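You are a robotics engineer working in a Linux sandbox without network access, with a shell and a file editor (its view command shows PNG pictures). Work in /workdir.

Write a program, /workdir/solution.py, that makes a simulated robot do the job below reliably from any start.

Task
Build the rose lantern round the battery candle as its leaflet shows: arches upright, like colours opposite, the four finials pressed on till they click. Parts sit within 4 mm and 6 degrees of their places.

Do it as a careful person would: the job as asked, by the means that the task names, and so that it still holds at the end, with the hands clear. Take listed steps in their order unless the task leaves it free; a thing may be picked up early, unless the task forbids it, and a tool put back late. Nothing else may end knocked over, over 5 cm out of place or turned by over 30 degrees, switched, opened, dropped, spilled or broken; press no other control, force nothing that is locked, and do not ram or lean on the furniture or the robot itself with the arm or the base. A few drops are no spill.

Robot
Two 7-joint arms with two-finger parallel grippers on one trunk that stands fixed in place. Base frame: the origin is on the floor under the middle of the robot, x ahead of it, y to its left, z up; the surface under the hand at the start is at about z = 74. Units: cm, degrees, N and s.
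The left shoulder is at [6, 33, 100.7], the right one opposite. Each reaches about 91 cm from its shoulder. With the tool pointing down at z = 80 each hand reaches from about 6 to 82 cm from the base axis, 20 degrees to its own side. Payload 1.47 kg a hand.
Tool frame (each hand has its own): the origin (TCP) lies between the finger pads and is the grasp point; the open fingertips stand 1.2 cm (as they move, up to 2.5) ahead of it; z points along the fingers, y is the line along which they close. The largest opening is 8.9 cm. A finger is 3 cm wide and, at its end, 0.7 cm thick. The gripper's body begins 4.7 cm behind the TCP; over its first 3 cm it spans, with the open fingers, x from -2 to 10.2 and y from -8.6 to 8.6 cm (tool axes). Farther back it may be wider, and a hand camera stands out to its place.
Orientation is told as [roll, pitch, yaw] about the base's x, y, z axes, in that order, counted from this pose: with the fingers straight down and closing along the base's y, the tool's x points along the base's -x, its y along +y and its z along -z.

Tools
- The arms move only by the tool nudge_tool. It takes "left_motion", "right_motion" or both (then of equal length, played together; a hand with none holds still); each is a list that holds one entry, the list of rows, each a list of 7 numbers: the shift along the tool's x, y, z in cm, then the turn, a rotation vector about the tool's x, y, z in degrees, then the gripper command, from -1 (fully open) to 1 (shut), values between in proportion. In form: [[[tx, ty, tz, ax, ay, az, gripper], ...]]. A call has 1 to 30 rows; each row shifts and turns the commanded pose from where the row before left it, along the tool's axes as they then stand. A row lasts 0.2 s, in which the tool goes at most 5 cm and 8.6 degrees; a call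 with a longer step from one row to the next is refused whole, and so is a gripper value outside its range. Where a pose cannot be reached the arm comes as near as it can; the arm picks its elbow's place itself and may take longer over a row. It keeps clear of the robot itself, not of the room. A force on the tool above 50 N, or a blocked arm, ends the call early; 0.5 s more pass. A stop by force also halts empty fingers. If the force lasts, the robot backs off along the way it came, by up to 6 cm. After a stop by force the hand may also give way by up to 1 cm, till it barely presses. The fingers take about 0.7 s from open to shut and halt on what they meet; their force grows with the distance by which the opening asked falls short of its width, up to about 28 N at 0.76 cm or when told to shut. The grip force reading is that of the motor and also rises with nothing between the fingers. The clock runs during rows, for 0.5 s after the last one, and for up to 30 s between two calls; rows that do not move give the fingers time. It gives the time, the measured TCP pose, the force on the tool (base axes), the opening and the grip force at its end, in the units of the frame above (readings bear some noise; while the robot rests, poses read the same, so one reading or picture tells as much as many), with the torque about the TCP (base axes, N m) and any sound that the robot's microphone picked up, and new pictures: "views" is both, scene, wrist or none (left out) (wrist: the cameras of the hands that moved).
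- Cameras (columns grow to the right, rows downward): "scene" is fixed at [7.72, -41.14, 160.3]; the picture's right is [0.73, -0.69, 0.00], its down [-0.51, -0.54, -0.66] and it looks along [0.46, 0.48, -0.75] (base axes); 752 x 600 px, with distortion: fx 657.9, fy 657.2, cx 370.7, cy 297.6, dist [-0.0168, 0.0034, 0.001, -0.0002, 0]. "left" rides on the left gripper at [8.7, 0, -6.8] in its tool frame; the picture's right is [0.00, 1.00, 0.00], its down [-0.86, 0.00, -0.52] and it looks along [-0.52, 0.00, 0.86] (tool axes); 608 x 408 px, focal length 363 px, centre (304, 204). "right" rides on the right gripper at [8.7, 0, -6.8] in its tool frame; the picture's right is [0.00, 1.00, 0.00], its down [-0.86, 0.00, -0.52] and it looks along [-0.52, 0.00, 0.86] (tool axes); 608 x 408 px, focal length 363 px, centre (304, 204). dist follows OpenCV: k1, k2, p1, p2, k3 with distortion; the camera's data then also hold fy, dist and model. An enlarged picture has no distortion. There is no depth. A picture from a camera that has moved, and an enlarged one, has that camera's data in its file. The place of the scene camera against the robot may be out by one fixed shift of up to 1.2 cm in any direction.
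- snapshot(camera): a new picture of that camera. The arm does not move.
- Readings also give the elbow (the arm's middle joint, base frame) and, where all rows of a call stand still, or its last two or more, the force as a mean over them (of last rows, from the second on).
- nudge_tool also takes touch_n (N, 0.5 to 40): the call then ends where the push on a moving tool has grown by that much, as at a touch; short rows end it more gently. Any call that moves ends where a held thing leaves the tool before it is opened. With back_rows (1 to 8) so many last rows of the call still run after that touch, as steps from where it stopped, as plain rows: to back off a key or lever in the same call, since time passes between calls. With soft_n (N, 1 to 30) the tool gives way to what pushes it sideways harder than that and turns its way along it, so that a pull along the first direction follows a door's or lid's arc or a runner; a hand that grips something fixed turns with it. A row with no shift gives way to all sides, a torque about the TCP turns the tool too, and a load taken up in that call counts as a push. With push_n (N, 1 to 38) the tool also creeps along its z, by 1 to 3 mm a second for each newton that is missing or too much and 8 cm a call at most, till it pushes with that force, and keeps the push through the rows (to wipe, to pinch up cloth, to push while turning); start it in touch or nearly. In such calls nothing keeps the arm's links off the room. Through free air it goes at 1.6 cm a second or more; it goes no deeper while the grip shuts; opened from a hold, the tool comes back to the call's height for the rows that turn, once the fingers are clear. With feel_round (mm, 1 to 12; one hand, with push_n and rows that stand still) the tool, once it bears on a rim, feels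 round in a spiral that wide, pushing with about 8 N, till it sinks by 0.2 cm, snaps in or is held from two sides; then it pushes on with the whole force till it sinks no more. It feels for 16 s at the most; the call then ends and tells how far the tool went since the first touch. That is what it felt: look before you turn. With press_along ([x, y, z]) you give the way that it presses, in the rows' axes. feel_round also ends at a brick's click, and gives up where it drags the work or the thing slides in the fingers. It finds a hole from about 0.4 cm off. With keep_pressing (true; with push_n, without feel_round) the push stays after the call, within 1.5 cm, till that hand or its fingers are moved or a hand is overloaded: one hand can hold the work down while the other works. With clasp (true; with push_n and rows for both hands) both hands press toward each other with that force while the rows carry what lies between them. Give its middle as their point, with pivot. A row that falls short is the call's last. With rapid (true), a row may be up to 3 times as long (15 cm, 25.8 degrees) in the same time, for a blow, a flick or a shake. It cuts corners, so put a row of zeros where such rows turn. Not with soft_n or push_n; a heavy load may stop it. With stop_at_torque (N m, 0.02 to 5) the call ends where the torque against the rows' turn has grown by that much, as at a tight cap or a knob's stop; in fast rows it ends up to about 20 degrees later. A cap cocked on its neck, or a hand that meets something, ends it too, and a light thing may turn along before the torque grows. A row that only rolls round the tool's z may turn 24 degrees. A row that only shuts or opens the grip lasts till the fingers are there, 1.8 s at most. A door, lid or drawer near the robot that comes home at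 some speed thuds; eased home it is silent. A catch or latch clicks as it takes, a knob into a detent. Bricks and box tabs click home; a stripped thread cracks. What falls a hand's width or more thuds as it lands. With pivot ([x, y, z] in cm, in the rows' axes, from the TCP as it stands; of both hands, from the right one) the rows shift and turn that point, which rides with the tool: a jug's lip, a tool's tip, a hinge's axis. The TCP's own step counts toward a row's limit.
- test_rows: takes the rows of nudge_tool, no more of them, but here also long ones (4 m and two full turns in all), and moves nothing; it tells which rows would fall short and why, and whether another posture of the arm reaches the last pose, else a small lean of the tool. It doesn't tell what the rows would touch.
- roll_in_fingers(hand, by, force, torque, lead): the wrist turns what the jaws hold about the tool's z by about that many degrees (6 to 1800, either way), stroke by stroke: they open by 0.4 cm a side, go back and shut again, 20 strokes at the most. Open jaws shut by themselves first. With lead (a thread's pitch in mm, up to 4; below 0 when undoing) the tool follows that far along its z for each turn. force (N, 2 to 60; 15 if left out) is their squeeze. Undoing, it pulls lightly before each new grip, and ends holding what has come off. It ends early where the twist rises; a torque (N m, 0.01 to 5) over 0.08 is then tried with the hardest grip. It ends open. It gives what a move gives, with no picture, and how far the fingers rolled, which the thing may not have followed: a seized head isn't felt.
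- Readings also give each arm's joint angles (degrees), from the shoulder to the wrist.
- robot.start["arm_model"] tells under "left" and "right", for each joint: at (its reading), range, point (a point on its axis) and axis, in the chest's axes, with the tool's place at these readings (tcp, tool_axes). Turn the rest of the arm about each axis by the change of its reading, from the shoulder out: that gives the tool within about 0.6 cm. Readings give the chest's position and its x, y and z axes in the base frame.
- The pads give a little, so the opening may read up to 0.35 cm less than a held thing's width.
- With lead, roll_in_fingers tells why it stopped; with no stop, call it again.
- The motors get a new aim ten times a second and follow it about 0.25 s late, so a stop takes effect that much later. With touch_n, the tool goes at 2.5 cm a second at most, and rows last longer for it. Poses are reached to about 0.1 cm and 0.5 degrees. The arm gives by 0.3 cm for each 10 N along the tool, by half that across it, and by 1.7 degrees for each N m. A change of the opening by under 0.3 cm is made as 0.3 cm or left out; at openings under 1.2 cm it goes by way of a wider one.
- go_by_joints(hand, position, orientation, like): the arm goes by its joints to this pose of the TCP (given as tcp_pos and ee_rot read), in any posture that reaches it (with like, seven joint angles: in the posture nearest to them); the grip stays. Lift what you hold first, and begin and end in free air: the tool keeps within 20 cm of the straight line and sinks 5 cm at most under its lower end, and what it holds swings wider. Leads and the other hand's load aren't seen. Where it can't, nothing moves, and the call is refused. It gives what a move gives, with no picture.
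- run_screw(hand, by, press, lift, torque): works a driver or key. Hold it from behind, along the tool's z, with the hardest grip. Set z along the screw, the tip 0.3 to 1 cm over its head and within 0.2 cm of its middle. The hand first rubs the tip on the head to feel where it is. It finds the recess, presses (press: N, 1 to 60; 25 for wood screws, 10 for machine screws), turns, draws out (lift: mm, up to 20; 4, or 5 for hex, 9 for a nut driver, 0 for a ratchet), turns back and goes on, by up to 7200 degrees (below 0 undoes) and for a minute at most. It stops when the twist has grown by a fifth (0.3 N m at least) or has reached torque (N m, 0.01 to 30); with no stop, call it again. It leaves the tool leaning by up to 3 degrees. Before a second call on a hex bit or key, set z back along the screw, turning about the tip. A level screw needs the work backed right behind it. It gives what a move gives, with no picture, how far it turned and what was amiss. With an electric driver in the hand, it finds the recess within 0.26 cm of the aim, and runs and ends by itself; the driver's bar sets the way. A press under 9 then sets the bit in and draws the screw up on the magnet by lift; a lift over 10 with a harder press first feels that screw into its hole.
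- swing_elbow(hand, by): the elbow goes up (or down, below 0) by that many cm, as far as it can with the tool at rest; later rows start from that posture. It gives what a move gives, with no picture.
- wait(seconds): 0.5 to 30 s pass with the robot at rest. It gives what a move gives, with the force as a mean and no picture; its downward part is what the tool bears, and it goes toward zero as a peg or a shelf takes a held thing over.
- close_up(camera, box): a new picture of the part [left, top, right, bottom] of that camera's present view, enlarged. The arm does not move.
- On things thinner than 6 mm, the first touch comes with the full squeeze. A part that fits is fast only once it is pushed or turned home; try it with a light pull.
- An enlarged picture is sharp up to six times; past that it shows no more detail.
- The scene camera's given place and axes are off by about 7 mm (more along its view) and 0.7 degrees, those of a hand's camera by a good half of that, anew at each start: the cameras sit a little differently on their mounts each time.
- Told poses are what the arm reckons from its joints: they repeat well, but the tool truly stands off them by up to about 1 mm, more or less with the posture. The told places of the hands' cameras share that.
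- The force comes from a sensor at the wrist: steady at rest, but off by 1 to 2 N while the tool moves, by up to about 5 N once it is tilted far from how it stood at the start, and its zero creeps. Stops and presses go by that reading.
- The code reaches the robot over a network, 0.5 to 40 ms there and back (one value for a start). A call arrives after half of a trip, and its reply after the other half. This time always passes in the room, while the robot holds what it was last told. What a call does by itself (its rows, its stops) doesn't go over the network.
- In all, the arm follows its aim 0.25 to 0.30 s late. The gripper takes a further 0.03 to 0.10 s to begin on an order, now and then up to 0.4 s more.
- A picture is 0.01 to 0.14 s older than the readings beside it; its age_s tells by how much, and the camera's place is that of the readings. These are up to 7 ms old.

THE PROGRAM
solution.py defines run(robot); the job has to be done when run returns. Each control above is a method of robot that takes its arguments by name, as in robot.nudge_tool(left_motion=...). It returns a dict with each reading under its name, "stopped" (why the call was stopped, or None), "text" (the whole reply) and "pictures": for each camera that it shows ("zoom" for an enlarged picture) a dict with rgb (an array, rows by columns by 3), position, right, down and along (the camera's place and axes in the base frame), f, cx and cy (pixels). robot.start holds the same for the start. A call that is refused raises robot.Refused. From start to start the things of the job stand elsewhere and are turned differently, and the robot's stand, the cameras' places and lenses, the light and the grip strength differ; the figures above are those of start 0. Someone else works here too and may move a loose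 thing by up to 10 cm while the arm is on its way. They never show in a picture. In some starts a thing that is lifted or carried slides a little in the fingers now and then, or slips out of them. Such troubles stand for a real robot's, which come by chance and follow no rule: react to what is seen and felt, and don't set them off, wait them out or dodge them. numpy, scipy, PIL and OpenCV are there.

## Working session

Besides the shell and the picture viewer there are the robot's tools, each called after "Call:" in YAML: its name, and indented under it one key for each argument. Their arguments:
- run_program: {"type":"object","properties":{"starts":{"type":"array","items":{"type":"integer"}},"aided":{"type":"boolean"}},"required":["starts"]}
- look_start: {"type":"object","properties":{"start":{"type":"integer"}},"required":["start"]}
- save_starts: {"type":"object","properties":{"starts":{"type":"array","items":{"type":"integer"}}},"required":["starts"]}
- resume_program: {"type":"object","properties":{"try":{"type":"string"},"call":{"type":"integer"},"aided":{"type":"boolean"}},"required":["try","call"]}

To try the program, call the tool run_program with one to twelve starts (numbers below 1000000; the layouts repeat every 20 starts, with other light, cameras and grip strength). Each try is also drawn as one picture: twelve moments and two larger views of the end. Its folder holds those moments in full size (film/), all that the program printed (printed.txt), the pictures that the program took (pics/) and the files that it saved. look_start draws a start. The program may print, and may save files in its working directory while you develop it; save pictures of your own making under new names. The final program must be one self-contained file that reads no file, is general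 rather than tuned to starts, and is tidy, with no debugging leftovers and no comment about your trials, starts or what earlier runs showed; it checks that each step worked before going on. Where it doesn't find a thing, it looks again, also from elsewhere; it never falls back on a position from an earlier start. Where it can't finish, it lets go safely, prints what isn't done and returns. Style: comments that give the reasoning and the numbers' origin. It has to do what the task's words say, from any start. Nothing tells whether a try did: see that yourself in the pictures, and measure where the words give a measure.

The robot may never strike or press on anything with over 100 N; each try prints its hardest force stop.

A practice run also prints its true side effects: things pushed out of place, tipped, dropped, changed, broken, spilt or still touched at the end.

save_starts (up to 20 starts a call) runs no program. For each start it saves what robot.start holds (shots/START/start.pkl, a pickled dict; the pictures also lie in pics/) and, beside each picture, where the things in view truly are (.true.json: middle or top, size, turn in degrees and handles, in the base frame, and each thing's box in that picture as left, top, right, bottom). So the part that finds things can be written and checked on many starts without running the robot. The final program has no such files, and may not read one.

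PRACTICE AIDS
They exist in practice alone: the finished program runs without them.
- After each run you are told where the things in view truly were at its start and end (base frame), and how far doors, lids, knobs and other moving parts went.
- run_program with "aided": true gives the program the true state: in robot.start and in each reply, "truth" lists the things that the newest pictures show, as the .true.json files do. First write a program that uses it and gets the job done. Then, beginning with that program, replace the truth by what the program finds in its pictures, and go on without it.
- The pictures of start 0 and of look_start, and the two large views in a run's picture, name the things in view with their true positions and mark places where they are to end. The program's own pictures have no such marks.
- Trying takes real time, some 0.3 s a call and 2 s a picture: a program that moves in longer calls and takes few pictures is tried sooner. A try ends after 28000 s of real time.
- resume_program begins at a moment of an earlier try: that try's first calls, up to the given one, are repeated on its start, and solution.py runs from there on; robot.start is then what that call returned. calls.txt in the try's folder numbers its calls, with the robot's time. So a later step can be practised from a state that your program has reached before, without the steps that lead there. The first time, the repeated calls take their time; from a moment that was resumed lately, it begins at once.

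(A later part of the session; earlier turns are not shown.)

```bash
cd /workdir && cat src/g_job.py
```

```text
# ---------------------------------------------------------------- the job

SHOULDER = POST_SHOULDER - SOCKET_DEEP    # the crown's seat, over the plinth's top
SIDES = [Pose(R @ (4.5 * Y), R) for R in (turn(Z, a) for a in (0, 90, 180, 270))]
PLACES = {CANDLE: [Pose(-RECESS_DEEP * Z)],
          POST: [Pose(corner - SOCKET_DEEP * Z) for corner in CORNERS],
          RED: SIDES,
          GREEN: SIDES,
          CROWN: [Pose(SHOULDER * Z)],
          FINIAL: [Pose(corner + (SHOULDER + CROWN_THICK) * Z) for corner in CORNERS]}
PIN = POST_LONG - POST_SHOULDER
# How far over its seat a part meets the opening that it has to find.
MOUTH = {CANDLE: RECESS_DEEP, POST: SOCKET_DEEP, RED: SHOULDER, GREEN: SHOULDER, CROWN: PIN, FINIAL: PIN - CROWN_THICK}


def opposite(pairs):
    """Whether, of these (part, place), the panels of one colour and only those face each other."""
    panels = [(part.shape, slot.p) for part, slot in pairs if part.shape in PANELS]
    return all((a is b) == (flat_distance(p, -q) < 1) for (a, p), (b, q) in itertools.combinations(panels, 2))


class Builder(Cell):
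    """Takes the parts and sets them in."""
    meant = None    # the place chosen for the part in hand

    def open_places(self, shape):
        taken = [slot for part, slot in self.mounted.items() if PLACES[part.shape] is PLACES[shape]]
        return [slot for slot in PLACES[shape] if all(flat_distance(slot.p, other.p) > 1 for other in taken)]

    @staticmethod
    def hover(shape):
        return MOUTH[shape] + (PIN + 0.4 if shape in PANELS else 0.9)

    def ways(self, part, grips, targets, rise):
        """For each target, the easiest way to bring the part there: its cost, and (hand, part, pose, grip)."""
        poses, boxes, takes = alike(part.shape, part.pose), self.obstacles(part), []
        for hand in self.hands:
            costs = np.array([effort(hand, [levelled(pose) @ grip.pose for pose in poses], grip.balls, 3.5, boxes)
                              + grip.cost for grip in grips])
            takes += [(costs[i].min(), (hand, part, poses[costs[i].argmin()], grips[i]))
                      for i in costs.min(1).argsort()[:6] if np.isfinite(costs[i].min())]
        costs = np.array([np.full(len(targets), np.inf)] + [
            cost + effort(hand, [target @ grip.pose for target in targets], grip.balls, rise, boxes)
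            for cost, (hand, _, _, grip) in takes])
        return costs.min(0), [takes[i - 1][1] if i else None for i in costs.argmin(0)]

    def choose(self, shape, parts):
        """Which part goes next, how and where to, so that those after it can reach their places too."""
        places = self.open_places(shape)
        targets = [self.plinth.pose @ seat for slot in places for seat in alike(shape, slot)]
        table = {}
        for part in parts:
            costs, how = self.ways(part, STANDING_GRIPS[shape], targets, self.hover(shape))
            for slot, seats in zip(places, np.arange(len(targets)).reshape(len(places), -1)):
                best = seats[costs[seats].argmin()]
                table[part, slot] = min(costs[best], 100), how[best]
        plans = [list(zip(parts, order)) for order in itertools.permutations(places, len(parts))]
        plans = [plan for plan in plans if opposite([*plan, *self.mounted.items()])]
        plan = min(plans, key=lambda plan: sum(table[pair][0] for pair in plan))
        part, slot = min((pair for pair in plan if pair[0].shape is shape), key=lambda pair: table[pair][0])
        self.meant = slot
        return table[part, slot][1]

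    def resting(self, part):
        """A part at rest stands or lies level on what is under it; only a panel leans, by 2 degrees, in its slot."""
        floor = self.floor_at(part.middle)
        if part.shape is CROWN and part.pose.p[2] > (floor + TABLE + RAIL_TOP) / 2:
            floor = TABLE + RAIL_TOP
        if not stands(part.pose):
            part.pose = lying(part.shape, upright(np.r_[part.middle[:2], floor], heading(part.pose.R[:, 2])))
            return Freedom([part], [0.3, 0.3, 0.03], [0.1, 0.4, 5], upright(part.middle, heading(part.pose.R[:, 2])))
        top = part.pose.at(2 * part.pose.inverse().at(part.middle))
        part.pose = upright(np.r_[top[:2], floor], part.pose.yaw)
        yaw = 0.01 if part.shape in (CANDLE, FINIAL) else 5
        return Freedom([part], [0.3, 0.3, 0.03], [2 if part.shape in PANELS else 0.3, 0.3, yaw],
                       Pose(top, part.pose.R), (TABLE + RACK_TOP) * (part.shape in RACKED))

    def pick(self, hand, part, pose, grip):
        """Looks once more from just short of the part, takes it and lifts it (out of the rack's 1.4 cm slots)."""
        part.pose = pose
        hand.other.rest()
        hand.grip(grip.opening)
        back = max(finger_tip(grip.opening) - grip.pose.inverse().at(part.shape.corners())[:, 2].min() + 1.3, 4)
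        for _ in range(3):
            before = levelled(part.pose) @ grip.pose
            hand.travel(backed_off(before, back))
            share = fit([hand.look(part.corners())], [self.resting(part)], self.standing())[part]
            if share < 0.5:
                raise Trouble(f"the {part.name} isn't where it was seen")
            tool = levelled(part.pose) @ grip.pose
            if np.linalg.norm(tool.p - before.p) < 0.5 and angle_of(tool.R.T @ before.R) < 6:
                break
        if hand.follow(between(hand.aim, backed_off(tool, back - 1), 0.4)
                       + between(backed_off(tool, back - 1), tool, 0.4), touch_n=7):
            hand.go(backed_off(tool, back))
            hand.shunned.append((tool, 0.7))
            raise NoWay(f"the fingers met something on their way to the {part.name}")
        hand.grip(0)
        if not max(grip.width - 0.4, 0.08) < hand.opening < grip.width + 0.3:
            hand.grip(grip.opening)
            hand.go(backed_off(tool, back))
            raise Trouble(f"the fingers didn't get the {part.name}")
        self.loose.remove(part)
        hand.load, hand.hold, hand.held = part, grip.pose.inverse(), grip
        if hand.shift(2.6 * Z, 0.5, touch_n=12):
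            raise Trouble(f"the {part.name} is caught on something")
        return hand

    @staticmethod
    def in_hand(hand, play):
        """The pads fix a part across them; along them it may have slid or turned."""
        hand.load.pose = hand.pose @ hand.hold
        roll = 1.0 if hand.load.shape in (CROWN, CANDLE, FINIAL) else 0.3
        along = 0.3 * play + 0.15 * (hand.load.shape in PANELS)    # a panel was only seen edge-on before the grip
        return Freedom([hand.load], [along, 0.04, 0.3 * play], [roll, 4 * play, 0.4], hand.pose @ Pose(Z))

    def observe(self, hand, points):
        """Brings the other hand's camera to where it sees the held part from the side."""
        other, across, target = hand.other, hand.pose.R[:, 1], points.mean(0)
        best = 1.0 if hand.load.shape in RACKED else 0.7    # the fingers hide a small part from straight across
        tools, costs = [], []
        for bearing, slope, away in itertools.product(range(0, 360, 15), (38, 50, 60), (25, 32, 40)):
            R = tool_axes(bearing + 180, slope - 69)    # the target shows 10 degrees above the picture's middle
            eye = target + away * turn(Z, bearing) @ turn(Y, -slope) @ X
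            facing = abs(turn(Z, bearing)[:, 0] @ across)
            if facing > 0.4:
                tools.append(Pose(eye - R @ CAMERA_AT, R))
                costs.append(4 * abs(best - facing) + slope / 30 + away / 15)
        cost = effort(other, tools, other.balls() + [0, 0, 0, 1.6], 1, self.obstacles()) + costs
        cost[other.gap_to_other(tools, other.arm.solve(tools)[0]) < 6] = np.inf
        with contextlib.suppress(NoWay):
            other.travel_to_best(tools, cost)
            return True
        return False

    def measure(self, hand, views):
        """Fits the held part and the lantern together. It counts as having slid only if that fits clearly better."""
        part, start, fits = hand.load, self.plinth.pose, []
        for play in (0.2, 1):
            self.plinth.pose = start
            for view in views:
                view.slack[:] = 0
            lantern = self.lantern_freedom()
            shares = fit(views, [lantern, self.in_hand(hand, play)], self.loose, slack=[0.04, 0.15][:len(views)])
            fits.append((shares[lantern], shares[part], play, part.pose, self.plinth.pose))
            if shares[part] > 0.85:
                break
        built, held, _, pose, plinth = max(fits, key=lambda entry: entry[0] + entry[1] - 0.1 * entry[2])
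        if built < 0.45:
            raise Trouble("the lantern isn't where it was seen")
        if held < 0.3:
            raise Trouble(f"the {part.name} can't be made out in the fingers")
        hand.hold, self.plinth.pose = hand.pose.inverse() @ pose, plinth

    def line_up(self, hand, seat, watched):
        """Measures the held part against the lantern in the same pictures and corrects, till they agree."""
        part, shape = hand.load, hand.load.shape
        mouth = np.vstack([CORNERS * 1.25, CORNERS * 1.25 + PIN * Z]) + (seat.p[2] + MOUTH[shape]) * Z
        for i in range(4):
            part.pose = hand.pose @ hand.hold
            points = np.vstack([part.corners(), self.plinth.pose.at(mouth)])
            if watched and i == 0:
                watched = self.observe(hand, points)
            self.measure(hand, [h.look(points) for h in (hand, hand.other)[:1 + watched]])
            goal = self.plinth.pose @ seat @ hand.hold.inverse()
            over = goal.moved(self.hover(shape) * Z)
            if np.linalg.norm(over.p - hand.pose.p) < 0.3 and angle_of(over.R.T @ hand.pose.R) < 1:
                break
            hand.go(over, 0.5)
        return goal

    def lower(self, hand, goal, mouth):
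        """Lowers the part till it touches, slowly where it may; gives its height over the seat."""
        hand.go(goal.moved((mouth + 0.5) * Z), 0.3)
        entry = goal.moved((mouth - 0.5) * Z)
        hand.go(entry, 0.07, touch_n=5)
        # Fits are finer than the arm moves. A part that sits up on a chamfer is led round under 4 N till it slips in.
        for radius in (0.12, 0.2, 0.3):
            if 0.25 < hand.pose.p[2] - entry.p[2] < 0.8:
                trace(hand, goal)
                hand.bear([entry, *(entry.moved(by) for by in circle(radius)[::2]), entry.moved(radius * X), entry])
        if hand.pose.p[2] < entry.p[2] + 0.25 and (mouth < 2 or not hand.go(goal.moved(0.4 * Z), 0.3, touch_n=7)):
            hand.go(goal.moved(-0.65 * Z), 0.08, touch_n=5)
        trace(hand, goal)
        return hand.pose.p[2] - goal.p[2]

    def release(self, hand):
        part, grip = hand.load, hand.held
        part.pose, hand.load = hand.pose @ hand.hold, None
        hand.grip(grip.opening)
        back = max(finger_tip(grip.opening) - hand.hold.at(part.shape.corners())[:, 2].min() + 1.3, 4)
        hand.go(backed_off(hand.aim, back), 1.0)
        return part

    def press_top(self, hand, part):
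        """Presses on a finial with the shut fingertips: its sides may be too smooth for the pads to drive it home."""
        tool = Pose(part.pose.at(FINIAL_LONG * Z) - finger_tip(0) * hand.aim.R[:, 2], hand.aim.R)
        hand.grip(0)
        hand.go(tool.moved(1.2 * Z), 0.5)
        clicked = hand.go(tool.moved(-0.5 * Z), 0.08, touch_n=5) and hand.press()
        hand.go(tool.moved(2 * Z), 0.5)
        return clicked

    def mount(self, hand):
        shape = hand.load.shape
        seats = [seat for slot in self.open_places(shape) for seat in alike(shape, slot)
                 if opposite([(hand.load, slot), *self.mounted.items()])]
        tools = [self.plinth.pose @ seat @ hand.hold.inverse() for seat in seats]
        cost = effort(hand, tools, hand.held.balls, self.hover(shape), self.obstacles()) \
            + [20 * (flat_distance(seat.p, self.meant.p) > 1) for seat in seats]
        hand.other.rest()
        seat = seats[hand.travel_to_best([tool.moved(self.hover(shape) * Z) for tool in tools], cost)]
        for attempt in range(3):
            goal = self.line_up(hand, seat, shape in (*PANELS, CROWN) or attempt > 0)
            if self.lower(hand, goal, MOUTH[shape]) < (0.7 if shape is FINIAL else 0.3):
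                break
            hand.go(goal.moved(self.hover(shape) * Z), 0.5)
        else:
            raise Trouble(f"the {hand.load.name} doesn't go in")
        clicked = shape is FINIAL and hand.press()
        part = hand.load
        self.mounted[part] = seat
        self.release(hand)
        lantern = self.lantern_freedom()
        if shape is FINIAL and not clicked:
            clicked = self.press_top(hand, part)
            hand.grip(FULL_OPEN)
        lantern.parts = [other for other in lantern.parts if other is not part]
        share = fit([hand.look(np.vstack([self.plinth.corners(), part.corners()]))],
                    [lantern, Freedom([part], [0.1, 0.1, 0.1], [1, 1, 1.5])], self.loose)[part]
        off = (self.plinth.pose @ seat).inverse() @ part.pose
        print('   mounted', part.name, 'share %.2f' % share, off.p.round(2), np.degrees(to_rotvec(off.R)).round(1), clicked)

    def free_spots(self):
        """Bare places on the table before the robot, the roomiest first, well apart."""
        room = ndimage.distance_transform_edt(self.bare > 0.6) * CELL
        near = (np.abs(GROUND[..., 0] - 46) < 10) & (np.abs(GROUND[..., 1]) < 34) & (room > 3.5)
        spots = GROUND[near][::5] + TABLE * Z
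        room = np.minimum(room[near][::5], clearance(np.c_[spots + Z, 0 * spots[:, :1]][:, None], self.obstacles()[2:]))
        room = np.minimum(room, 9) - flat_distance(spots, [46, 0, 0]) / 15
        chosen = []
        while len(chosen) < 6 and len(room) and room.max() > 2:
            chosen.append(spots[room.argmax()])
            room[flat_distance(spots, chosen[-1]) < 7] = 0
        return chosen

    def set_down(self, hand, targets, extra=0.0):
        """Puts the held part on the easiest of these places."""
        tools = [target @ hand.hold.inverse() for target in targets]
        cost = effort(hand, tools, hand.held.balls, 3, self.obstacles()) + extra
        goal = tools[hand.travel_to_best([tool.moved(3 * Z) for tool in tools], cost)]
        hand.go(goal.moved(0.8 * Z), 0.5)
        hand.go(goal.moved(-0.4 * Z), 0.06, touch_n=3)
        trace(hand, goal)
        self.loose.append(self.release(hand))

    def look_at(self, points):
        """A close picture of these points, by the hand that gets there more easily."""
        spot, away = points.mean(0), 5 + np.linalg.norm(points - points.mean(0), axis=1).max()
        turns = list(itertools.product(range(0, 360, 30), (0, 15, 30, 45), (0, 7)))
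        tools = [Pose(spot - (away + more) * R[:, 2] - 1.5 * R[:, 0], R)
                 for yaw, tilt, more in turns for R in [tool_axes(yaw, tilt)]]
        wish = np.array([abs(tilt - 20) / 30 + more / 5 for _, tilt, more in turns])
        wish += [5 * hidden(tool.at(CAMERA_AT), points, [box for part in self.lantern() for box in part.boxes()]).mean()
                 for tool in tools]
        costs = {hand: effort(hand, tools, hand_balls(FULL_OPEN) + [0, 0, 0, 1.5], 0, self.obstacles()) + wish
                 for hand in self.hands if not hand.load}
        hand = min(costs, key=lambda hand: costs[hand].min())
        hand.other.rest()
        hand.grip(FULL_OPEN)
        hand.travel_to_best(tools, costs[hand])
        return hand.look(points)

    def examine(self, part):
        """A close look at a finial, to see whether it stands or which way it lies."""
        spot = part.middle
        view = self.look_at(spot + circle(3))
        pose = finial_pose(view, spot, self.floor_at(spot))
        if pose is None:
            raise Trouble("a finial isn't where it was seen")
        part.pose = pose
        if fit([view], [self.resting(part)], self.standing(), reach=0.3)[part] < 0.5:
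            raise Trouble("a finial can't be made out")

    def push_clear(self, part):
        """With the shut fingers just over the tray's 0.8 cm wall, pushes a finial 3 cm toward where there is room."""
        around = [box for box in self.obstacles(part) if box is not TABLE_BOX]
        spot, options = np.r_[part.middle[:2], self.floor_at(part.middle)], []
        for way, tilt, side in itertools.product(circle(1), (0, 25), (-90, 90)):
            grip = low_grip(spot + 0.95 * Z - 2.5 * way, tilt, 0, heading(way) + side, spare=0)
            room = clearance(np.array([[[*(spot + Z + by * way), 1.2]] for by in (1.5, 3)]), around)
            options.append((grip.pose, 3.7 * way, grip.cost - 3 * np.minimum(room, 2).sum()))
        tools, pushes, wish = zip(*options)
        costs = {hand: wish + effort(hand, tools, grip.balls, 2, self.obstacles())
                 + effort(hand, [tool.moved(push) for tool, push in zip(tools, pushes)], grip.balls, 2,
                          self.obstacles(part)) for hand in self.hands}
        hand = min(costs, key=lambda hand: costs[hand].min())
        hand.other.rest()
        hand.grip(0)
        best = hand.travel_to_best([tool.moved(2 * Z) for tool in tools], costs[hand])
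        if not hand.go(tools[best], 0.3, touch_n=4):
            hand.shift(pushes[best], 0.3, touch_n=5)
        hand.shift(3 * Z)
        part.pose = part.pose.moved(0.8 * pushes[best])

    def stand_up(self, part):
        """Stands a lying finial on the table; first lays it down elsewhere if the hand can't get at it from its tip."""
        for _ in range(6):
            self.examine(part)
            if stands(part.pose):
                return
            targets, extra = [upright(p, yaw) for p in self.free_spots() for yaw in range(0, 360, 30)], 0.0
            costs, how = self.ways(part, RAISING_GRIPS[FINIAL], targets, 3)
            if costs.min() > 7:    # worth the cost of a second pair of grips
                laid, grip = [lying(FINIAL, target) for target in targets], RAISING_GRIPS[FINIAL][0]
                later = np.min([effort(hand, [pose @ grip.pose for pose in laid], grip.balls, 5, self.obstacles(part))
                                for hand in self.hands], 0)
                carrying, carry_how = self.ways(part, CARRYING_GRIPS[FINIAL], laid, 3)
                if (carrying + later).min() + 3 < costs.min():
                    targets, extra, costs, how = laid, later, carrying + later, carry_how
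            if np.isfinite(costs.min()):
                self.set_down(self.pick(*how[costs.argmin()]), targets, extra)
            else:
                self.push_clear(part)
        raise Trouble("a finial doesn't stay standing")

    def add(self, shape):
        hand = next((hand for hand in self.hands if hand.load), None)
        if not hand:
            parts = [part for part in self.loose if PLACES[part.shape] is PLACES[shape]]
            if not any(part.shape is shape for part in parts):
                raise Trouble(f"no {NAMES[shape]} is to be seen")
            if shape is FINIAL:
                parts = [min(parts, key=lambda part: part.pose.p[0])]
                self.stand_up(parts[0])
            how = self.choose(shape, parts)
            if not how:
                raise Trouble(f"no {NAMES[shape]} can be reached")
            hand = self.pick(*how)
        self.mount(hand)

    def get_clear(self):
        """Things may have moved: a hand that stands among them goes straight up as far as it can, then aside."""
        for hand in sorted(self.hands, key=lambda hand: hand.sign * hand.aim.p[1]):
            poses = between(hand.aim, hand.aim.at_height(max(hand.aim.p[2], 102)), 0.5)
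            poses = poses[:np.r_[hand.arm.solve(poses)[1], np.inf].argmax()]
            with contextlib.suppress(NoWay):
                hand.follow(poses if hand.aim.p[2] < 100 else [], touch_n=15)
        for hand in sorted(self.hands, key=lambda hand: -hand.sign * hand.aim.p[1]):
            hand.rest()

    def prepare(self, round_):
        if round_:
            self.get_clear()
        else:
            self.begin()
        views = self.look_round(round_)
        self.find_plinth(views)
        self.find_loose(views)
        for hand in self.hands:
            if not hand.calibrated:
                self.calibrate(hand)
                self.find_loose(views)
        self.bare = level_map(views, "teal", [TABLE])

    def to_do(self):
        return [shape for shape, count in KIT.items() for _ in range(count - sum(p.shape is shape for p in self.mounted))]

    def build(self):
        for round_ in range(5):
            try:
                self.prepare(round_)
                while self.to_do():
                    for left in (3, 2, 1, 0):
                        try:
                            self.add(self.to_do()[0])
                            break
                        except NoWay:
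                            if not left:
                                raise
                    for hand in self.hands:
                        hand.shunned = []
                for hand in self.hands:
                    hand.rest()
                return
            except Trouble as trouble:
                print(f"Looking again: {trouble}.")
        print("Not done:", ", ".join(NAMES[shape] for shape in self.to_do()))


def run(robot):
    Builder(robot).build()
```

```bash
cd /workdir && cat dev/hook.py dev/mk.py dev/sum.py dev/rep.py tmp/e1.py tmp/d8.py; ls dev tmp | head -80
```

```text
# ======== DEV ONLY ========
import pickle as _pk, traceback as _tb, base64 as _b64, zlib as _zl, time as _time
import sys
_N=[0]; _SUM=[]; _LOG=open('log.txt','w'); _print=print
def print(*a):
    _print(*a,file=_LOG); _LOG.flush(); t=' '.join(map(str,a))
    if t.startswith(('Looking','Not done','Traceback','cpu','Done')) or 0: _print('[%d] %s'%(_N[0],t[-900:]))
class _Rec:
    def __init__(s,r):
        s._r=r; s.start=dict(r.start); s.Refused=r.Refused
        if _STATE: s.start['arm_model']=_STATE['arm_model']; _N[0]=_STATE['call']
    def __getattr__(s,n):
        def f(**kw):
            _N[0]+=1
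            try: o=getattr(s._r,n)(**kw)
            except s._r.Refused as e:
                print('   [%d] REFUSED'%_N[0],n,e); raise
            if n=='test_rows' and 'every row' not in o['text']: print('   [%d] test:'%_N[0],o['text'][:400].split('(',1)[-1][:90].replace('\n',' | '))
            extra={a:b for a,b in o.items() if not a.startswith(('left_','right_','chest','time_s','text','pictures','truth','stopped','every row','left joints','right joints'))}
            if n not in('test_rows','snapshot','close_up') and (o['stopped'] or extra): print("   [%d]"%_N[0],n,(o["stopped"] or "").replace("the force on the tool changed by as much as was asked; the commanded pose now lies on the row's line, as far along as the tool got","TOUCH"),extra or "")
            return o
        return f
def trace(hand,goal):
    print('   [%d] at'%_N[0],(hand.pose.p-goal.p).round(2),'rot',np.degrees(to_rotvec(hand.pose.R@goal.R.T)).round(1),'F',hand.reading('ft_force'),'w',hand.opening)
_vi=View.__init__
def _vinit(s,*a):
    _vi(s,*a); s.n=_N[0]
View.__init__=_vinit
_fit=fit; _FITS=[]
def _pp(p): return (p.p.copy(),p.R.copy())
def fit(views,freedoms,others=(),**kw):
    parts=[p for f in freedoms for p in f.parts]; before={p:p.pose for p in parts}
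    rec=dict(n=_N[0],kw=kw,views=[dict(n=v.n,side=v.hand.side,mount=v.hand.mount.copy(),balance=v.hand.balance,slack=v.slack.copy(),hands=[(_pp(p),h) for p,h in v.hands]) for v in views],
        free=[dict(parts=[(p.name,_pp(p.pose)) for p in f.parts],frame=_pp(f.frame),sigma=f.sigma,above=f.above) for f in freedoms],others=[(p.name,_pp(p.pose)) for p in others if p not in parts])
    out=_fit(views,freedoms,others,**kw)
    if not _QUIET[0] or kw.get('calibrate'):
        _FITS.append(rec)
        print('   [%d] fit'%_N[0],' | '.join('%s %s %s %s'%(f.parts[0].name,'/'.join('%d'%(100*out[p]) for p in f.parts),f.moved[:3].round(2),np.degrees(f.moved[3:]).round(1)) for f in freedoms))
    return out
_QUIET=[0]
def _wrap(cls,name,quiet=False,before=None,after=None):
    f=getattr(cls,name)
    def g(s,*a,**k):
        if before: before(s,*a)
        _QUIET[0]+=quiet
        try: r=f(s,*a,**k)
        except Trouble as e:
            if not hasattr(e,'said'): e.said=1; print('   [%d] trouble in %s: %s'%(_N[0],name,e))
            raise
        finally: _QUIET[0]-=quiet
        if after: after(s,r,*a)
        return r
    setattr(cls,name,g)
def _ps(p): return '%s(%.1f,%.1f,%.1f|%d)'%(p.name,*p.pose.p,p.pose.yaw)
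def _save(s,*a):
    st=dict(call=_N[0],chest={k:s.robot.start[k] for k in('chest position','chest axes')},arm_model=s.robot.start['arm_model'],hands=[dict(aim=_pp(h.aim),asked=h.asked,mount=h.mount,balance=h.balance) for h in s.hands],scenery=[(_pp(p),h) for p,h in s.scenery],floors=[(_pp(p),h) for p,h in s.floors],rails=[(_pp(p),h) for p,h in s.rails],
      bare=(s.bare*255).astype(np.uint8),plinth=_pp(s.plinth.pose),rack_at=s.rack_at,loose=[(p.name,_pp(p.pose)) for p in s.loose],mounted=[(p.name,_pp(p.pose),_pp(t)) for p,t in s.mounted.items()])
    if not any(h.load for h in s.hands): _STATES[_N[0]]=_b64.b64encode(_zl.compress(_pk.dumps(st)))
    print('== [%d] t=%s add %s'%(_N[0],s.reply.get('time_s'),NAMES[a[0]]))
_STATES={}
def _restore(s):
    st=_STATE; by={v:k for k,v in NAMES.items()}
    for h,d in zip(s.hands,st['hands']): h.aim=Pose(*d['aim']); h.asked=d['asked']; h.mount=d['mount']; h.balance=d['balance']; h.calibrated=True
    s.scenery=[(Pose(*p),h) for p,h in st['scenery']]; s.floors=[(Pose(*p),h) for p,h in st['floors']]; s.rails=[(Pose(*p),h) for p,h in st['rails']]; s.bare=st['bare']/np.float32(255)
    s.plinth=Part(PLINTH,Pose(*st['plinth'])); s.rack_at=st['rack_at']; s.loose=[Part(by[n],Pose(*p)) for n,p in st['loose']]
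    s.mounted={Part(by[n],Pose(*p)):Pose(*t) for n,p,t in st['mounted']}
_wrap(Cell,'find_loose',True,after=lambda s,r,*a:print('   [%d] found'%_N[0],_ps(s.plinth),' '.join(_ps(p) for p in s.loose)))
_wrap(Cell,'find_plinth',True)
_wrap(Cell,'calibrate',True,after=lambda s,r,h:print('   mount',h.side,h.mount[:3].round(2),np.degrees(h.mount[3:]).round(2),s.plinth.pose.p.round(2)))
_wrap(Builder,'add',before=_save)
_wrap(Builder,'pick',before=lambda s,h,p,pose,g:print('   pick',h.side,_ps(p),'tool yaw %d tilt %d'%((pose@g.pose).yaw,np.degrees(np.arcsin((pose@g.pose).R[2,0])))))
_wrap(Builder,'mount')
def _post(h,r,g,*a):
    q=np.degrees(h.arm.solve([g])[0][0]); d=h.reading('joint angles')
    if np.abs(q-d).max()>25: print('   [%d] posture'%_N[0],h.side,g.p.round(),d.round(),'plan',q.round())
_wrap(Hand,'travel',after=_post)
_FAILS=[]
_trv=Hand.travel
def _travel(h,goal):
    try: return _trv(h,goal)
    except Dropped: raise
    except Trouble as e:
        print('   noway',h.side,h.aim.p.round(1),'->',goal.p.round(1),'yaw %d tilt %d'%(goal.yaw,np.degrees(np.arcsin(goal.R[2,0]))),h.reading('joint angles').round(),np.degrees(h.arm.solve([goal])[0][0]).round())
        _FAILS.append(dict(n=_N[0],side=h.side,aim=_pp(h.aim),goal=_pp(goal),reply={k:v for k,v in h.cell.reply.items() if k!='pictures'},boxes=[(_pp(p),b) for p,b in h.cell.obstacles()],balls=h.balls(),start={k:v for k,v in h.robot.start.items() if k!='pictures'}))
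        raise
Hand.travel=_travel
_STATE=None
#STATE
_prep=Builder.prepare
if _STATE: Builder.prepare=lambda s,r: _prep(s,r) if r else _restore(s)
_run=run
def run(robot):
    np.set_printoptions(suppress=True,linewidth=200)
    t0=_time.process_time()
    try: _run(_Rec(robot))
    except Exception: print(_tb.format_exc())
    finally:
        print('cpu %.0f s'%(_time.process_time()-t0))
        with open('rec.pkl','wb') as f: _pk.dump(dict(fits=_FITS,states=_STATES,fails=_FAILS),f)
"""mk.py [final | RUN CALL]: builds solution.py"""
import sys,glob,pickle
s=''.join(open(f).read() for f in sorted(glob.glob('/workdir/src/[a-g]_*.py')))
if sys.argv[1:]!=['final']:
    h=open('/workdir/dev/hook.py').read()
    if len(sys.argv)>2 and sys.argv[1]!='-':
        st=pickle.load(open('/workdir/runs/%s/rec.pkl'%sys.argv[1],'rb'))['states'][int(sys.argv[2])]
        h=h.replace('#STATE','_STATE=_pk.loads(_zl.decompress(_b64.b64decode(%r)))'%st)
    s+=h
    for a in sys.argv[3:]: s+=open(a).read()
open('/workdir/solution.py','w').write(s); compile(s,'s','exec')
"""sum.py RUNPREFIX: the noteworthy lines of each try"""
import sys,glob,re
for f in sorted(glob.glob('/workdir/runs/%s*/log.txt'%sys.argv[1])):
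    L=open(f).read().splitlines(); out=[]; cur=''
    for l in L:
        l=re.sub(r' +',' ',l.strip()).replace('[ ','[')
        if l.startswith('=='): cur=l.split(' add ')[-1]
        if l.startswith('mounted'):
            m=re.search(r'share (\S+) \[(.*?)\] \[(.*?)\] (\w+)',l); off=[abs(float(x)) for x in m[2].split()]; rot=[abs(float(x)) for x in m[3].split()]
            if float(m[1])<.6 or max(off)>.2 or max(rot)>2.5 or ('finial' in l and m[4]!='True'): out.append(l)
        elif re.search(r'trouble|Not done|Error|noway|REFUSED|heard|posture|PUSH|RECOVER',l) and "'snap'" not in l: out.append('(%s) %s'%(cur,l[:150]))
    print(f.split('/')[-2],'mounted',sum(l.strip().startswith('mounted') for l in L),'snaps',sum("'snap'" in l for l in L),L[-1] if L else '')
    for l in out[:int(sys.argv[2]) if len(sys.argv)>2 else 14]: print('    ',l)
"""rep.py RUN n [n...]: replays recorded fits with the present code and draws them -> tmp/a.png"""
from off import *
import pickle
BY={v:k for k,v in NAMES.items()}
def load(run):
    run=glob.glob('/workdir/runs/%s*'%run)[0]
    rec=pickle.load(open(run+'/rec.pkl','rb'))
    calls=[l.split() for l in open(run+'/calls.txt') if l[0].isdigit()]
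    ns=[int(c[0]) for c in calls if c[3] in('snapshot','close_up')]
    files=sorted(f for f in glob.glob(run+'/pics/*.png') if not f.split('/')[-1].startswith('000_'))
    files.sort(key=lambda f:int(f.split('/')[-1].split('_')[0]))
    rec['files']=dict(zip(ns[::-1],files[::-1])); return rec
def setup(rec,r):
    hands={}; views=[]
    for v in r['views']:
        h=hands.setdefault(v['side'],FH(v['side'])); h.mount=v['mount'].copy(); h.balance=v['balance']
        w=mkview(pic(rec['files'][v['n']]),h); w.hands=[(Pose(*p),s) for p,s in v['hands']]; w.slack=v['slack'].copy(); views.append(w)
    fr=[]
    for f in r['free']:
        F=Freedom([Part(BY[n],Pose(*p)) for n,p in f['parts']],[1,1,1],[1,1,1],Pose(*f['frame'])); F.sigma=f['sigma'].copy(); F.above=f.get('above',0); fr.append(F)
    return views,fr,[Part(BY[n],Pose(*p)) for n,p in r['others']]
def replay(rec,r,scale=1,say=True):
    views,fr,others=setup(rec,r); out=fit(views,fr,others,**r['kw'])
    if say: print('[%d]'%r['n'],' | '.join('%s %s %s %s'%(f.parts[0].name,'/'.join('%d'%(100*out[p]) for p in f.parts),f.moved[:3].round(2),np.degrees(f.moved[3:]).round(1)) for f in fr))
    return [draw(v,[p for p in out if isinstance(p,Part)],others,scale) for v in views]
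if __name__=='__main__':
    np.set_printoptions(suppress=True)
    rec=load(sys.argv[1]); a=sys.argv[2:]; scale=1
    if a and a[0].startswith('x'): scale=float(a.pop(0)[1:])
    ims=[im for r in rec['fits'] if str(r['n']) in a or not a for im in replay(rec,r,scale)]
    h,w=np.max([i.shape[:2] for i in ims],0); ims=[np.pad(i,((0,h-i.shape[0]),(0,w-i.shape[1]),(0,0))) for i in ims]
    sheet(ims,min(len(ims),2 if len(ims)<5 or scale>1 else 3))

def build(s):
    _restore(s)
    hand=s.pick(*s.choose(RED,[p for p in s.loose if p.shape in PANELS])); part=hand.load
    goal=Pose([44,34,74.3],turn(Z,-40)@turn(X,-20))
    tool=min([goal@upright(0*Z,a)@hand.hold.inverse() for a in(0,180)],key=lambda t:abs(hand.arm.solve([t])[0][0,6]))
    hand.travel(tool.moved(3*Z)); hand.go(tool,.5); hand.load=None; hand.grip(FULL_OPEN); hand.shift(8*Z)
    views=s.look_round(0)
    P=Evidence(views,RED,s.standing(),s.scenery).poses(np.array([42,38,0]),15); part.pose=P[0][1]
    print(P[0][0],fit(views,[Freedom([part],[.3]*3,[3]*3,Pose(part.middle))],s.standing(),slack=.08)[part],part.middle,part.pose.R[:,2])
    hand.other.rest()
    ground=lying(RED,Pose(0*Z)).inverse()
    for tilt in (45,0,58,30,45):
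        part.pose=lying(RED,upright(np.r_[part.middle[:2],TABLE],heading(part.pose.R[:,2])))
        g=low_grip(np.array([3.6 if tilt else 3,0,0.0]),tilt,PANEL_WIDE,0,ground,0.4); hand.grip(g.opening)
        hand.travel(backed_off(part.pose@g.pose,6))
        fit([hand.look(part.corners())],[Freedom([part],[.3,.3,.03],[.1,.1,5],upright(part.middle))],s.standing())
        tool=part.pose@g.pose
        hand.go(tool.moved(.7*Z),.5); t=hand.go(tool.moved(-.6*Z),.06,touch_n=3); print('tilt',tilt,t); trace(hand,tool)
        hand.grip(0); trace(hand,tool); print('   force',hand.reading('finger_force'))
        if hand.opening>7:
            hand.load,hand.held,hand.hold=part,g,hand.pose.inverse()@part.pose; home=hand.pose
            try:
                hand.shift(6*Z,.5); trace(hand,tool)
                fit([hand.look(part.corners()+6*Z)],[s.in_hand(hand,1)],s.standing())
                if tilt>20:
                    up=Pose(home.p+12*Z,home.R@turn(Y,-90))
                    hand.go(home.moved(12*Z)); hand.go(up); trace(hand,up)
                    hand.go(up.moved([5,5,0]),3); hand.go(up,3)
                    fit([hand.look()],[s.in_hand(hand,1)],s.standing()); print(part.pose.R[:,2])
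                    hand.go(home.moved(12*Z))
                hand.go(home.moved(.2*Z)); hand.load=None
            except Trouble as e: print('lost',e); hand.load=None
            part.pose=home@hand.hold
        hand.grip(FULL_OPEN); hand.shift(5*Z)
Builder.build=build
import sys; sys.path.insert(0,'dev')
from rep import *
import zlib,base64,time
np.set_printoptions(suppress=True,precision=2)
def case(run,call,last,shape,drop,plinth=None):
    rec=load(run); st=pickle.loads(zlib.decompress(base64.b64decode(rec['states'][call])))
    hs={}
    for side,d in zip(('left','right'),st['hands']): hs[side]=FH(side); hs[side].mount=d['mount']; hs[side].balance=d['balance']
    ns=[n for n in sorted(rec['files']) if n<=last][-6:]
    views=[mkview(pic(rec['files'][n]),hs[rec['files'][n][:-4].split('_')[-1]]) for n in ns]; keep_to_table(views)
    known=[Part(PLINTH,Pose(*st['plinth']))]+[Part(BY[n],Pose(*p)) for n,p,_ in st['mounted']]+[Part(BY[n],Pose(*p)) for n,p in st['loose'] if not(BY[n] is shape and abs(p[0][0]-drop)<2)]
    if plinth is not None: known.append(Part(GREEN,plinth))
    t=time.time(); ev=Evidence(views,shape,known,[(Pose(*p),h) for p,h in st['scenery']]); t1=time.time(); P=ev.poses(); print('time',t1-t,time.time()-t1)
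    for m,p in P[:5]: print('%.2f'%m,Part(shape,p).middle,p.R[:,2])
    part=Part(shape,P[0][1]); F=Freedom([part],[.3]*3,[3]*3,Pose(part.middle)); print(fit(views,[F],known,slack=.08)[part],part.middle,part.pose.R[:,2])
    out=[]
    for v in views:
        im=draw(v,[part],known,2); c=np.clip((v.pixels(part.middle)*2).astype(int),200,[1016,616]); out.append(im[c[1]-200:c[1]+200,c[0]-200:c[0]+200])
    return out
a=case('027_start23',312,337,GREEN,71,upright([59.1,.9,76.4],-18))
b=case('027_start24',238,262,RED,65)
sheet([cv2.resize(i,(300,300),interpolation=cv2.INTER_AREA) for i in a+b],6)
dev:
data.py
hook.py
kin.py
lg.py
lib0.py
m1.py
m2.py
m3.py
m4.py
mk.py
mont.py
mot.py
off.py
plan.py
rep.py
showlog.py
st.py
sub.py
sum.py
vis0.py

tmp:
a.png
b.png
c.py
d.py
d1.py
d2.py
d3.py
d4.py
d5.py
d6.py
d7.py
d8.py
e.py
e1.py
mt6.pkl
p1.txt
p2.txt
sheet0.png
sheet12.png
sheet18.png
sheet6.png
```

```bash
cd /workdir && python dev/sum.py 027_start23 30; python dev/sum.py 027_start24 30; ls runs | tr '\n' ' '; echo; cat runs/028_start20/log.txt | cut -c1-200
```

```text
027_start23 mounted 7 snaps 0 cpu 134 s
     mounted candle share 0.58 [-0.13 -0. -0.25] [0. -0.1 -0. ] False
     (green panel) [231] trouble in mount: the green panel doesn't go in
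     (green panel) [269] trouble in mount: the green panel doesn't go in
     (green panel) [295] trouble in mount: the green panel slipped out of the fingers
     (green panel) [322] go_by_joints stopped (left hand): the held thing left the tool; the commanded pose is now the measured one {'heard': 'thud'}
     (green panel) [322] trouble in travel: the green panel slipped out of the fingers
     (green panel) [337] trouble in add: no green panel is to be seen
     (green panel) Not done: green panel, green panel, crown, finial, finial, finial, finial
027_start24 mounted 5 snaps 0 cpu 108 s
     (post) [113] trouble in travel: the post slipped out of the fingers
     (red panel) [213] trouble in mount: the left hand doesn't reach so far
     (red panel) [219] trouble in mount: the lantern isn't where it was seen
     (red panel) [223] go_by_joints stopped (left hand): the held thing left the tool; the commanded pose is now the measured one {'heard': 'thud'}
     (red panel) [223] trouble in travel: the red panel slipped out of the fingers
     (red panel) [247] nudge_tool stopped in row 6 (left hand): the held thing left the tool; the commanded pose is now the measured one {'heard': 'thud'}
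     (red panel) [247] trouble in travel: the red panel slipped out of the fingers
     (red panel) [267] trouble in pick: the red panel isn't where it was seen
     (red panel) Not done: red panel, red panel, green panel, green panel, crown, finial, finial, finial, finial
002_start4 003_start4 004_start4 005_start4 006_start4 007_start9 008_start0 008_start1 008_start2 008_start3 008_start4 008_start5 008_start6 008_start7 008_start8 008_start9 009_start10 009_start11 009_start12 009_start13 009_start14 009_start15 009_start16 009_start17 009_start18 009_start19 010_start4 011_start4 012_start4 013_start4 014_start4 015_start4 016_start4 017_start4 018_start4 019_start4 020_start4 021_start0 021_start1 021_start2 022_start22 022_start29 022_start30 022_start32 023_start30 023_start32 024_start30 025_start30 026_start32 027_start20 027_start21 027_start23 027_start24 027_start25 027_start26 027_start27 027_start28 028_start20 
   pick left red panel(50.0,22.0,74.6|89) tool yaw 89 tilt 0
   [137] fit red panel 95 [ 0.02 -0.03  0.  ] [ 2.2 -0.  -0.2]
   [160] fit red panel 96 [ 0.04  0.04 -0.21] [ 1.   0.7 -0. ]
0.5927484653086386 0.9645669291338582 [47.01356017 37.61266767 74.04401769] [0.64709502 0.76240706 0.00187647]
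   [164] fit red panel 95 [0.11 0.01 0.02] [ 0. -0. -0.]
   [166] nudge_tool stopped in row 13 (left hand): TOUCH 
tilt 45 True
   [166] at [ 0.05 -0.01  0.07] rot [0.1 0.1 0.1] F [-0.1 -1.1  2. ] w 8.88
   [167] at [0.11 0.1  0.3 ] rot [-0.2  0.1  0.1] F [ 0.1 -0.9  6.5] w 8.04
   force 24.1
   [168] at [ 0.03 -0.02  6.21] rot [-0.3  0.1  0.1] F [ 0.  -0.7  2.1] w 8.04
   [169] fit red panel 94 [ 0.12 -0.03  0.08] [-0.2 -0.2  0.6]
   [171] at [ 0.   -0.01  0.03] rot [ 0.1 -0.2 -0.2] F [ 0.3 -0.5 -1.4] w 8.04
   [174] fit red panel 94 [ 0.17 -0.01  0.07] [-0.2 -0.2  0.4]
[-0.0000537  -0.01011117  0.99994888]
   [181] fit red panel 94 [-0.14 -0.14  0.03] [-0.   0.  -0.8]
   [183] nudge_tool stopped in row 15 (left hand): TOUCH 
tilt 0 True
   [183] at [-0.06 -0.02 -0.09] rot [-0.1  0.1 -0.1] F [-0.3 -0.3  0.3] w 8.88
   [184] at [0.18 0.26 0.84] rot [-0.6 -1.  -0. ] F [-6.2  3.1 18.6] w 6.12
   force 18.0
   [190] fit red panel 29 [ 0.34  0.21 -0.01] [ 0.  -0.  -3.4]
   [192] nudge_tool stopped in row 11 (left hand): TOUCH 
tilt 58 True
   [192] at [-0.01  0.07  0.23] rot [-0.3 -0.  -0.1] F [ 0.  -1.2  3.2] w 8.88
   [193] at [0.24 0.11 0.83] rot [-0. -0.  0.] F [ 1.8 -0.1 14.9] w 0.0
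   force 18.1
   [198] fit red panel 12 [-0.11  0.24 -0.  ] [ 0.  -0.  -1.4]
   [200] nudge_tool stopped in row 15 (left hand): TOUCH 
tilt 30 True
   [200] at [ 0.02 -0.07  0.09] rot [-0.   0.   0.3] F [-0.1 -0.9  1.5] w 8.88
   [201] at [0.33 0.4  1.11] rot [ 0.4 -0.6  0.5] F [-2.8  2.7 22.4] w 0.04
   force 3.8
   [206] fit red panel 12 [-0.13 -0.03  0.  ] [-0.   0.  -0.8]
   [208] nudge_tool stopped in row 14 (left hand): TOUCH 
tilt 45 True
   [208] at [0.   0.04 0.24] rot [-0.  -0.3  0.1] F [-0.2 -1.1  2.7] w 8.88
   [209] at [0.08 0.66 0.91] rot [0.6 0.2 0.2] F [-5.4  6.1 18.4] w 0.0
   force 18.5
cpu 13 s
```

```bash
cd /workdir && ls runs/027_start23; cat runs/027_start23/printed.txt | cut -c1-400; cat runs/027_start24/printed.txt | cut -c1-400; sed -n 1,400p runs/027_start23/log.txt | cut -c1-170 | grep -v ' fit ' | head -120
```

```text
calls.txt
film
film.png
log.txt
pics
printed.txt
rec.pkl
solution.py
[231] Looking again: the green panel doesn't go in.
[269] Looking again: the green panel doesn't go in.
[295] Looking again: the green panel slipped out of the fingers.
[322] Looking again: the green panel slipped out of the fingers.
[337] Looking again: no green panel is to be seen.
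[337] Not done: green panel, green panel, crown, finial, finial, finial, finial
[337] cpu 134 s
[113] Looking again: the post slipped out of the fingers.
[219] Looking again: the lantern isn't where it was seen.
[223] Looking again: the red panel slipped out of the fingers.
[247] Looking again: the red panel slipped out of the fingers.
[267] Looking again: the red panel isn't where it was seen.
[267] Not done: red panel, red panel, green panel, green panel, crown, finial, finial, finial, finial
[267] cpu 108 s
   [19] found plinth(57.3,-3.8,76.4|72) post(69.9,10.9,74.7|-4) post(55.2,11.7,74.6|-1) post(64.8,11.4,74.6|-3) post(60.1,11.4,74.6|-4) red panel(65.7,21.3,74.7|85) red p
   mount left [-0.22 -0.38  0.5 ] [-0.09 -0.27 -0.01] [57.63 -3.52 76.4 ]
   [34] found plinth(57.6,-3.5,76.4|72) post(55.2,12.4,74.6|-4) post(60.3,11.9,74.5|-4) post(70.3,11.2,74.6|-5) post(65.3,11.6,74.6|-4) red panel(66.1,21.6,74.5|85) red p
   mount right [-0.38 -0.38  0.76] [ 0.35  0.01 -0.04] [57.82 -3.63 76.39]
   [50] found plinth(57.8,-3.6,76.4|72) post(70.3,11.2,74.5|-3) post(55.4,12.4,74.6|-3) post(65.3,11.6,74.5|-4) post(60.3,12.0,74.6|-4) red panel(66.1,21.6,74.5|85) red p
== [50] t=82.8 add candle
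   pick right candle(61.3,-34.1,74.3|0) tool yaw 89 tilt 0
   [64] nudge_tool stopped in row 6 (right hand): TOUCH 
   [64] at [-0.03 -0.01 -0.12] rot [-0.2 -0.1 -0.1] F [-0.3 -0.2  0.4] w 3.68
   mounted candle share 0.58 [-0.13 -0.   -0.25] [ 0.  -0.1 -0. ] False
== [67] t=113.9 add post
   pick left post(60.3,12.0,74.6|-4) tool yaw -184 tilt 0
   [80] nudge_tool stopped in row 15 (left hand): TOUCH 
   [80] at [0.02 0.01 1.4 ] rot [-0.   0.  -0.1] F [-0.3  0.3 -0.2] w 1.59
   [82] nudge_tool stopped in row 20 (left hand): TOUCH 
   [82] at [-0.   -0.05  0.03] rot [ 0.  -0.1 -0.1] F [-0.3  0.5  0.5] w 1.59
   mounted post share 0.96 [-0.04  0.03 -0.01] [-0.1  0.1  0. ] False
== [85] t=150.4 add post
   pick left post(70.3,11.2,74.5|-3) tool yaw -183 tilt 0
   [97] nudge_tool stopped in row 15 (left hand): TOUCH 
   [97] at [-0.01 -0.    1.36] rot [-0.   0.1 -0. ] F [0.  0.7 0.2] w 1.59
   [99] nudge_tool stopped in row 20 (left hand): TOUCH 
   [99] at [ 0.03 -0.   -0.03] rot [ 0.1 -0.2 -0.1] F [-0.2  0.4  0.7] w 1.59
   mounted post share 0.97 [ 0.08  0.03 -0.01] [ 0.  -0.3  0.3] False
== [102] t=185.2 add post
   pick left post(55.4,12.4,74.6|-3) tool yaw -183 tilt 0
   [113] nudge_tool stopped in row 14 (left hand): TOUCH 
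   [113] at [ 0.01 -0.07  1.6 ] rot [-0.1 -0.  -0.3] F [0.  0.6 0.7] w 1.59
   [114] at [ 0.03 -0.09  1.6 ] rot [-0.2 -0.1  0.1] F [-0.6  0.4  6.5] w 1.59
   [115] at [ 0.09 -0.1   1.57] rot [-0.3 -0.2  0.1] F [-0.5  0.3  6.4] w 1.59
   [116] at [ 0.12 -0.09  1.57] rot [-0.4 -0.5  0.1] F [ 0.9 -0.3  5.7] w 1.59
   [125] nudge_tool stopped in row 12 (left hand): TOUCH 
   [125] at [ 0.02 -0.    1.68] rot [-0.1 -0.   0.1] F [0.2 0.2 0.7] w 1.59
   [126] at [ 0.14 -0.12  1.65] rot [-0.1 -0.3  0.1] F [0.  0.9 7.6] w 1.59
   [127] at [ 0.14 -0.13  1.64] rot [-0.1 -0.4  0.1] F [0.  0.7 7.7] w 1.59
   [128] at [ 0.19 -0.17  1.62] rot [-0.2 -0.7  0.1] F [1.4 0.2 6.6] w 1.59
   [137] nudge_tool stopped in row 13 (left hand): TOUCH 
   [137] at [-0.08  0.05  1.49] rot [-0.1 -0.1  0.3] F [ 0.2  0.5 -0.4] w 1.59
   [139] nudge_tool stopped in row 18 (left hand): TOUCH 
   [139] at [ 0.1  -0.05  0.11] rot [ 0.2  0.2 -0.3] F [-0.2  0.2  0.6] w 1.59
   mounted post share 0.95 [ 0.07 -0.03 -0.03] [-0.2  0.4 -0.5] False
== [142] t=254.4 add post
   pick left post(65.3,11.6,74.5|-4) tool yaw -184 tilt 0
   [156] nudge_tool stopped in row 19 (left hand): TOUCH 
   [156] at [ 0.06 -0.06  0.11] rot [-0.   0.2  0.1] F [0.1 0.4 0.1] w 1.59
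   mounted post share 0.94 [-0.01  0.01  0.04] [-0.1 -0.   0.3] False
== [159] t=287.5 add red panel
   pick left red panel(66.1,21.6,74.5|85) tool yaw 85 tilt 0
   [177] nudge_tool stopped in row 11 (left hand): TOUCH 
   [177] at [ 0.03 -0.12  0.07] rot [-0.1 -0.1  0. ] F [-0.1  0.8  0.3] w 0.2
   mounted red panel share 0.81 [-0.01 -0.01  0.03] [0.2 0.1 0. ] False
== [180] t=327.8 add red panel
   pick left red panel(56.1,22.4,74.5|85) tool yaw 85 tilt 0
   [197] nudge_tool stopped in row 12 (left hand): TOUCH 
   [197] at [ 0.09 -0.02  0.05] rot [-0.  -0.1  0.1] F [0.  0.5 0.3] w 0.2
   mounted red panel share 0.82 [ 0.03 -0.03  0.06] [ 0.2  0.  -0.1] False
== [200] t=369.8 add green panel
   pick left green panel(61.1,22.0,74.5|85) tool yaw 85 tilt 0
   [216] nudge_tool stopped in row 30 (left hand): TOUCH 
   [216] at [-0.    0.03  1.29] rot [-0.  -0.1 -0.3] F [0.4 0.5 0.4] w 0.2
   [223] nudge_tool stopped in row 30 (left hand): TOUCH 
   [223] at [ 0.03 -0.    1.28] rot [-0.2 -0.1  0.2] F [0.3 0.7 0.1] w 0.2
   [230] nudge_tool stopped in row 30 (left hand): TOUCH 
   [230] at [ 0.02 -0.02  1.31] rot [-0.1 -0.   0.2] F [0.2 1.1 0.5] w 0.2
   [231] trouble in mount: the green panel doesn't go in
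Looking again: the green panel doesn't go in.
   [242] found plinth(58.3,-3.7,76.4|70) crown(67.4,-22.0,75.3|0) finial(70.9,-34.0,74.4|0) finial(52.6,-20.9,74.4|0) finial(55.4,-34.0,74.4|0) finial(43.6,-15.7,74.0|0)
== [242] t=472.5 add green panel
   [254] nudge_tool stopped in row 30 (left hand): TOUCH 
   [254] at [-0.08  0.05  1.39] rot [-0.  -0.   0.3] F [0.4 0.6 0.4] w 0.2
   [261] nudge_tool stopped in row 30 (left hand): TOUCH 
   [261] at [-0.05  0.07  1.31] rot [-0.1  0.   0.1] F [0.2 0.8 0.1] w 0.2
   [268] nudge_tool stopped in row 30 (left hand): TOUCH 
   [268] at [-0.05  0.04  1.33] rot [-0.1 -0.1 -0.1] F [0.6 0.5 0. ] w 0.2
   [269] trouble in mount: the green panel doesn't go in
Looking again: the green panel doesn't go in.
   [279] found plinth(57.9,-3.5,76.4|71) crown(67.3,-21.9,75.3|0) finial(70.7,-33.8,74.4|0) finial(55.2,-34.1,74.4|0) finial(52.5,-20.9,74.4|0) finial(43.5,-15.5,74.0|0)
== [279] t=577.0 add green panel
   [288] nudge_tool stopped in row 30 (left hand): TOUCH 
   [288] at [-0.02  0.08  1.32] rot [ 0.2 -0.2  0. ] F [0.3 0.1 0.1] w 0.2
   [295] nudge_tool stopped in row 18 (left hand): the held thing left the tool; the commanded pose is now the measured one 
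   [295] trouble in mount: the green panel slipped out of the fingers
Looking again: the green panel slipped out of the fingers.
   [312] found plinth(57.8,-3.5,76.4|71) green panel(71.0,21.2,74.5|85) crown(67.2,-21.9,75.3|0) finial(70.8,-34.1,74.4|0) finial(43.5,-15.7,74.0|0) finial(52.6,-20.8,74.
== [312] t=661.3 add green panel
   pick left green panel(71.0,21.2,74.5|85) tool yaw 85 tilt 0
   [322] go_by_joints stopped (left hand): the held thing left the tool; the commanded pose is now the measured one {'heard': 'thud'}
   [322] trouble in travel: the green panel slipped out of the fingers
Looking again: the green panel slipped out of the fingers.
   [337] found plinth(57.8,-3.5,76.4|71) crown(67.3,-21.9,75.3|0) finial(70.9,-33.9,74.4|0) finial(52.6,-20.8,74.4|0) finial(55.1,-34.2,74.4|0) finial(43.5,-15.7,74.0|0)
== [337] t=712.5 add green panel
   [337] trouble in add: no green panel is to be seen
Looking again: no green panel is to be seen.
Not done: green panel, green panel, crown, finial, finial, finial, finial
cpu 134 s
```

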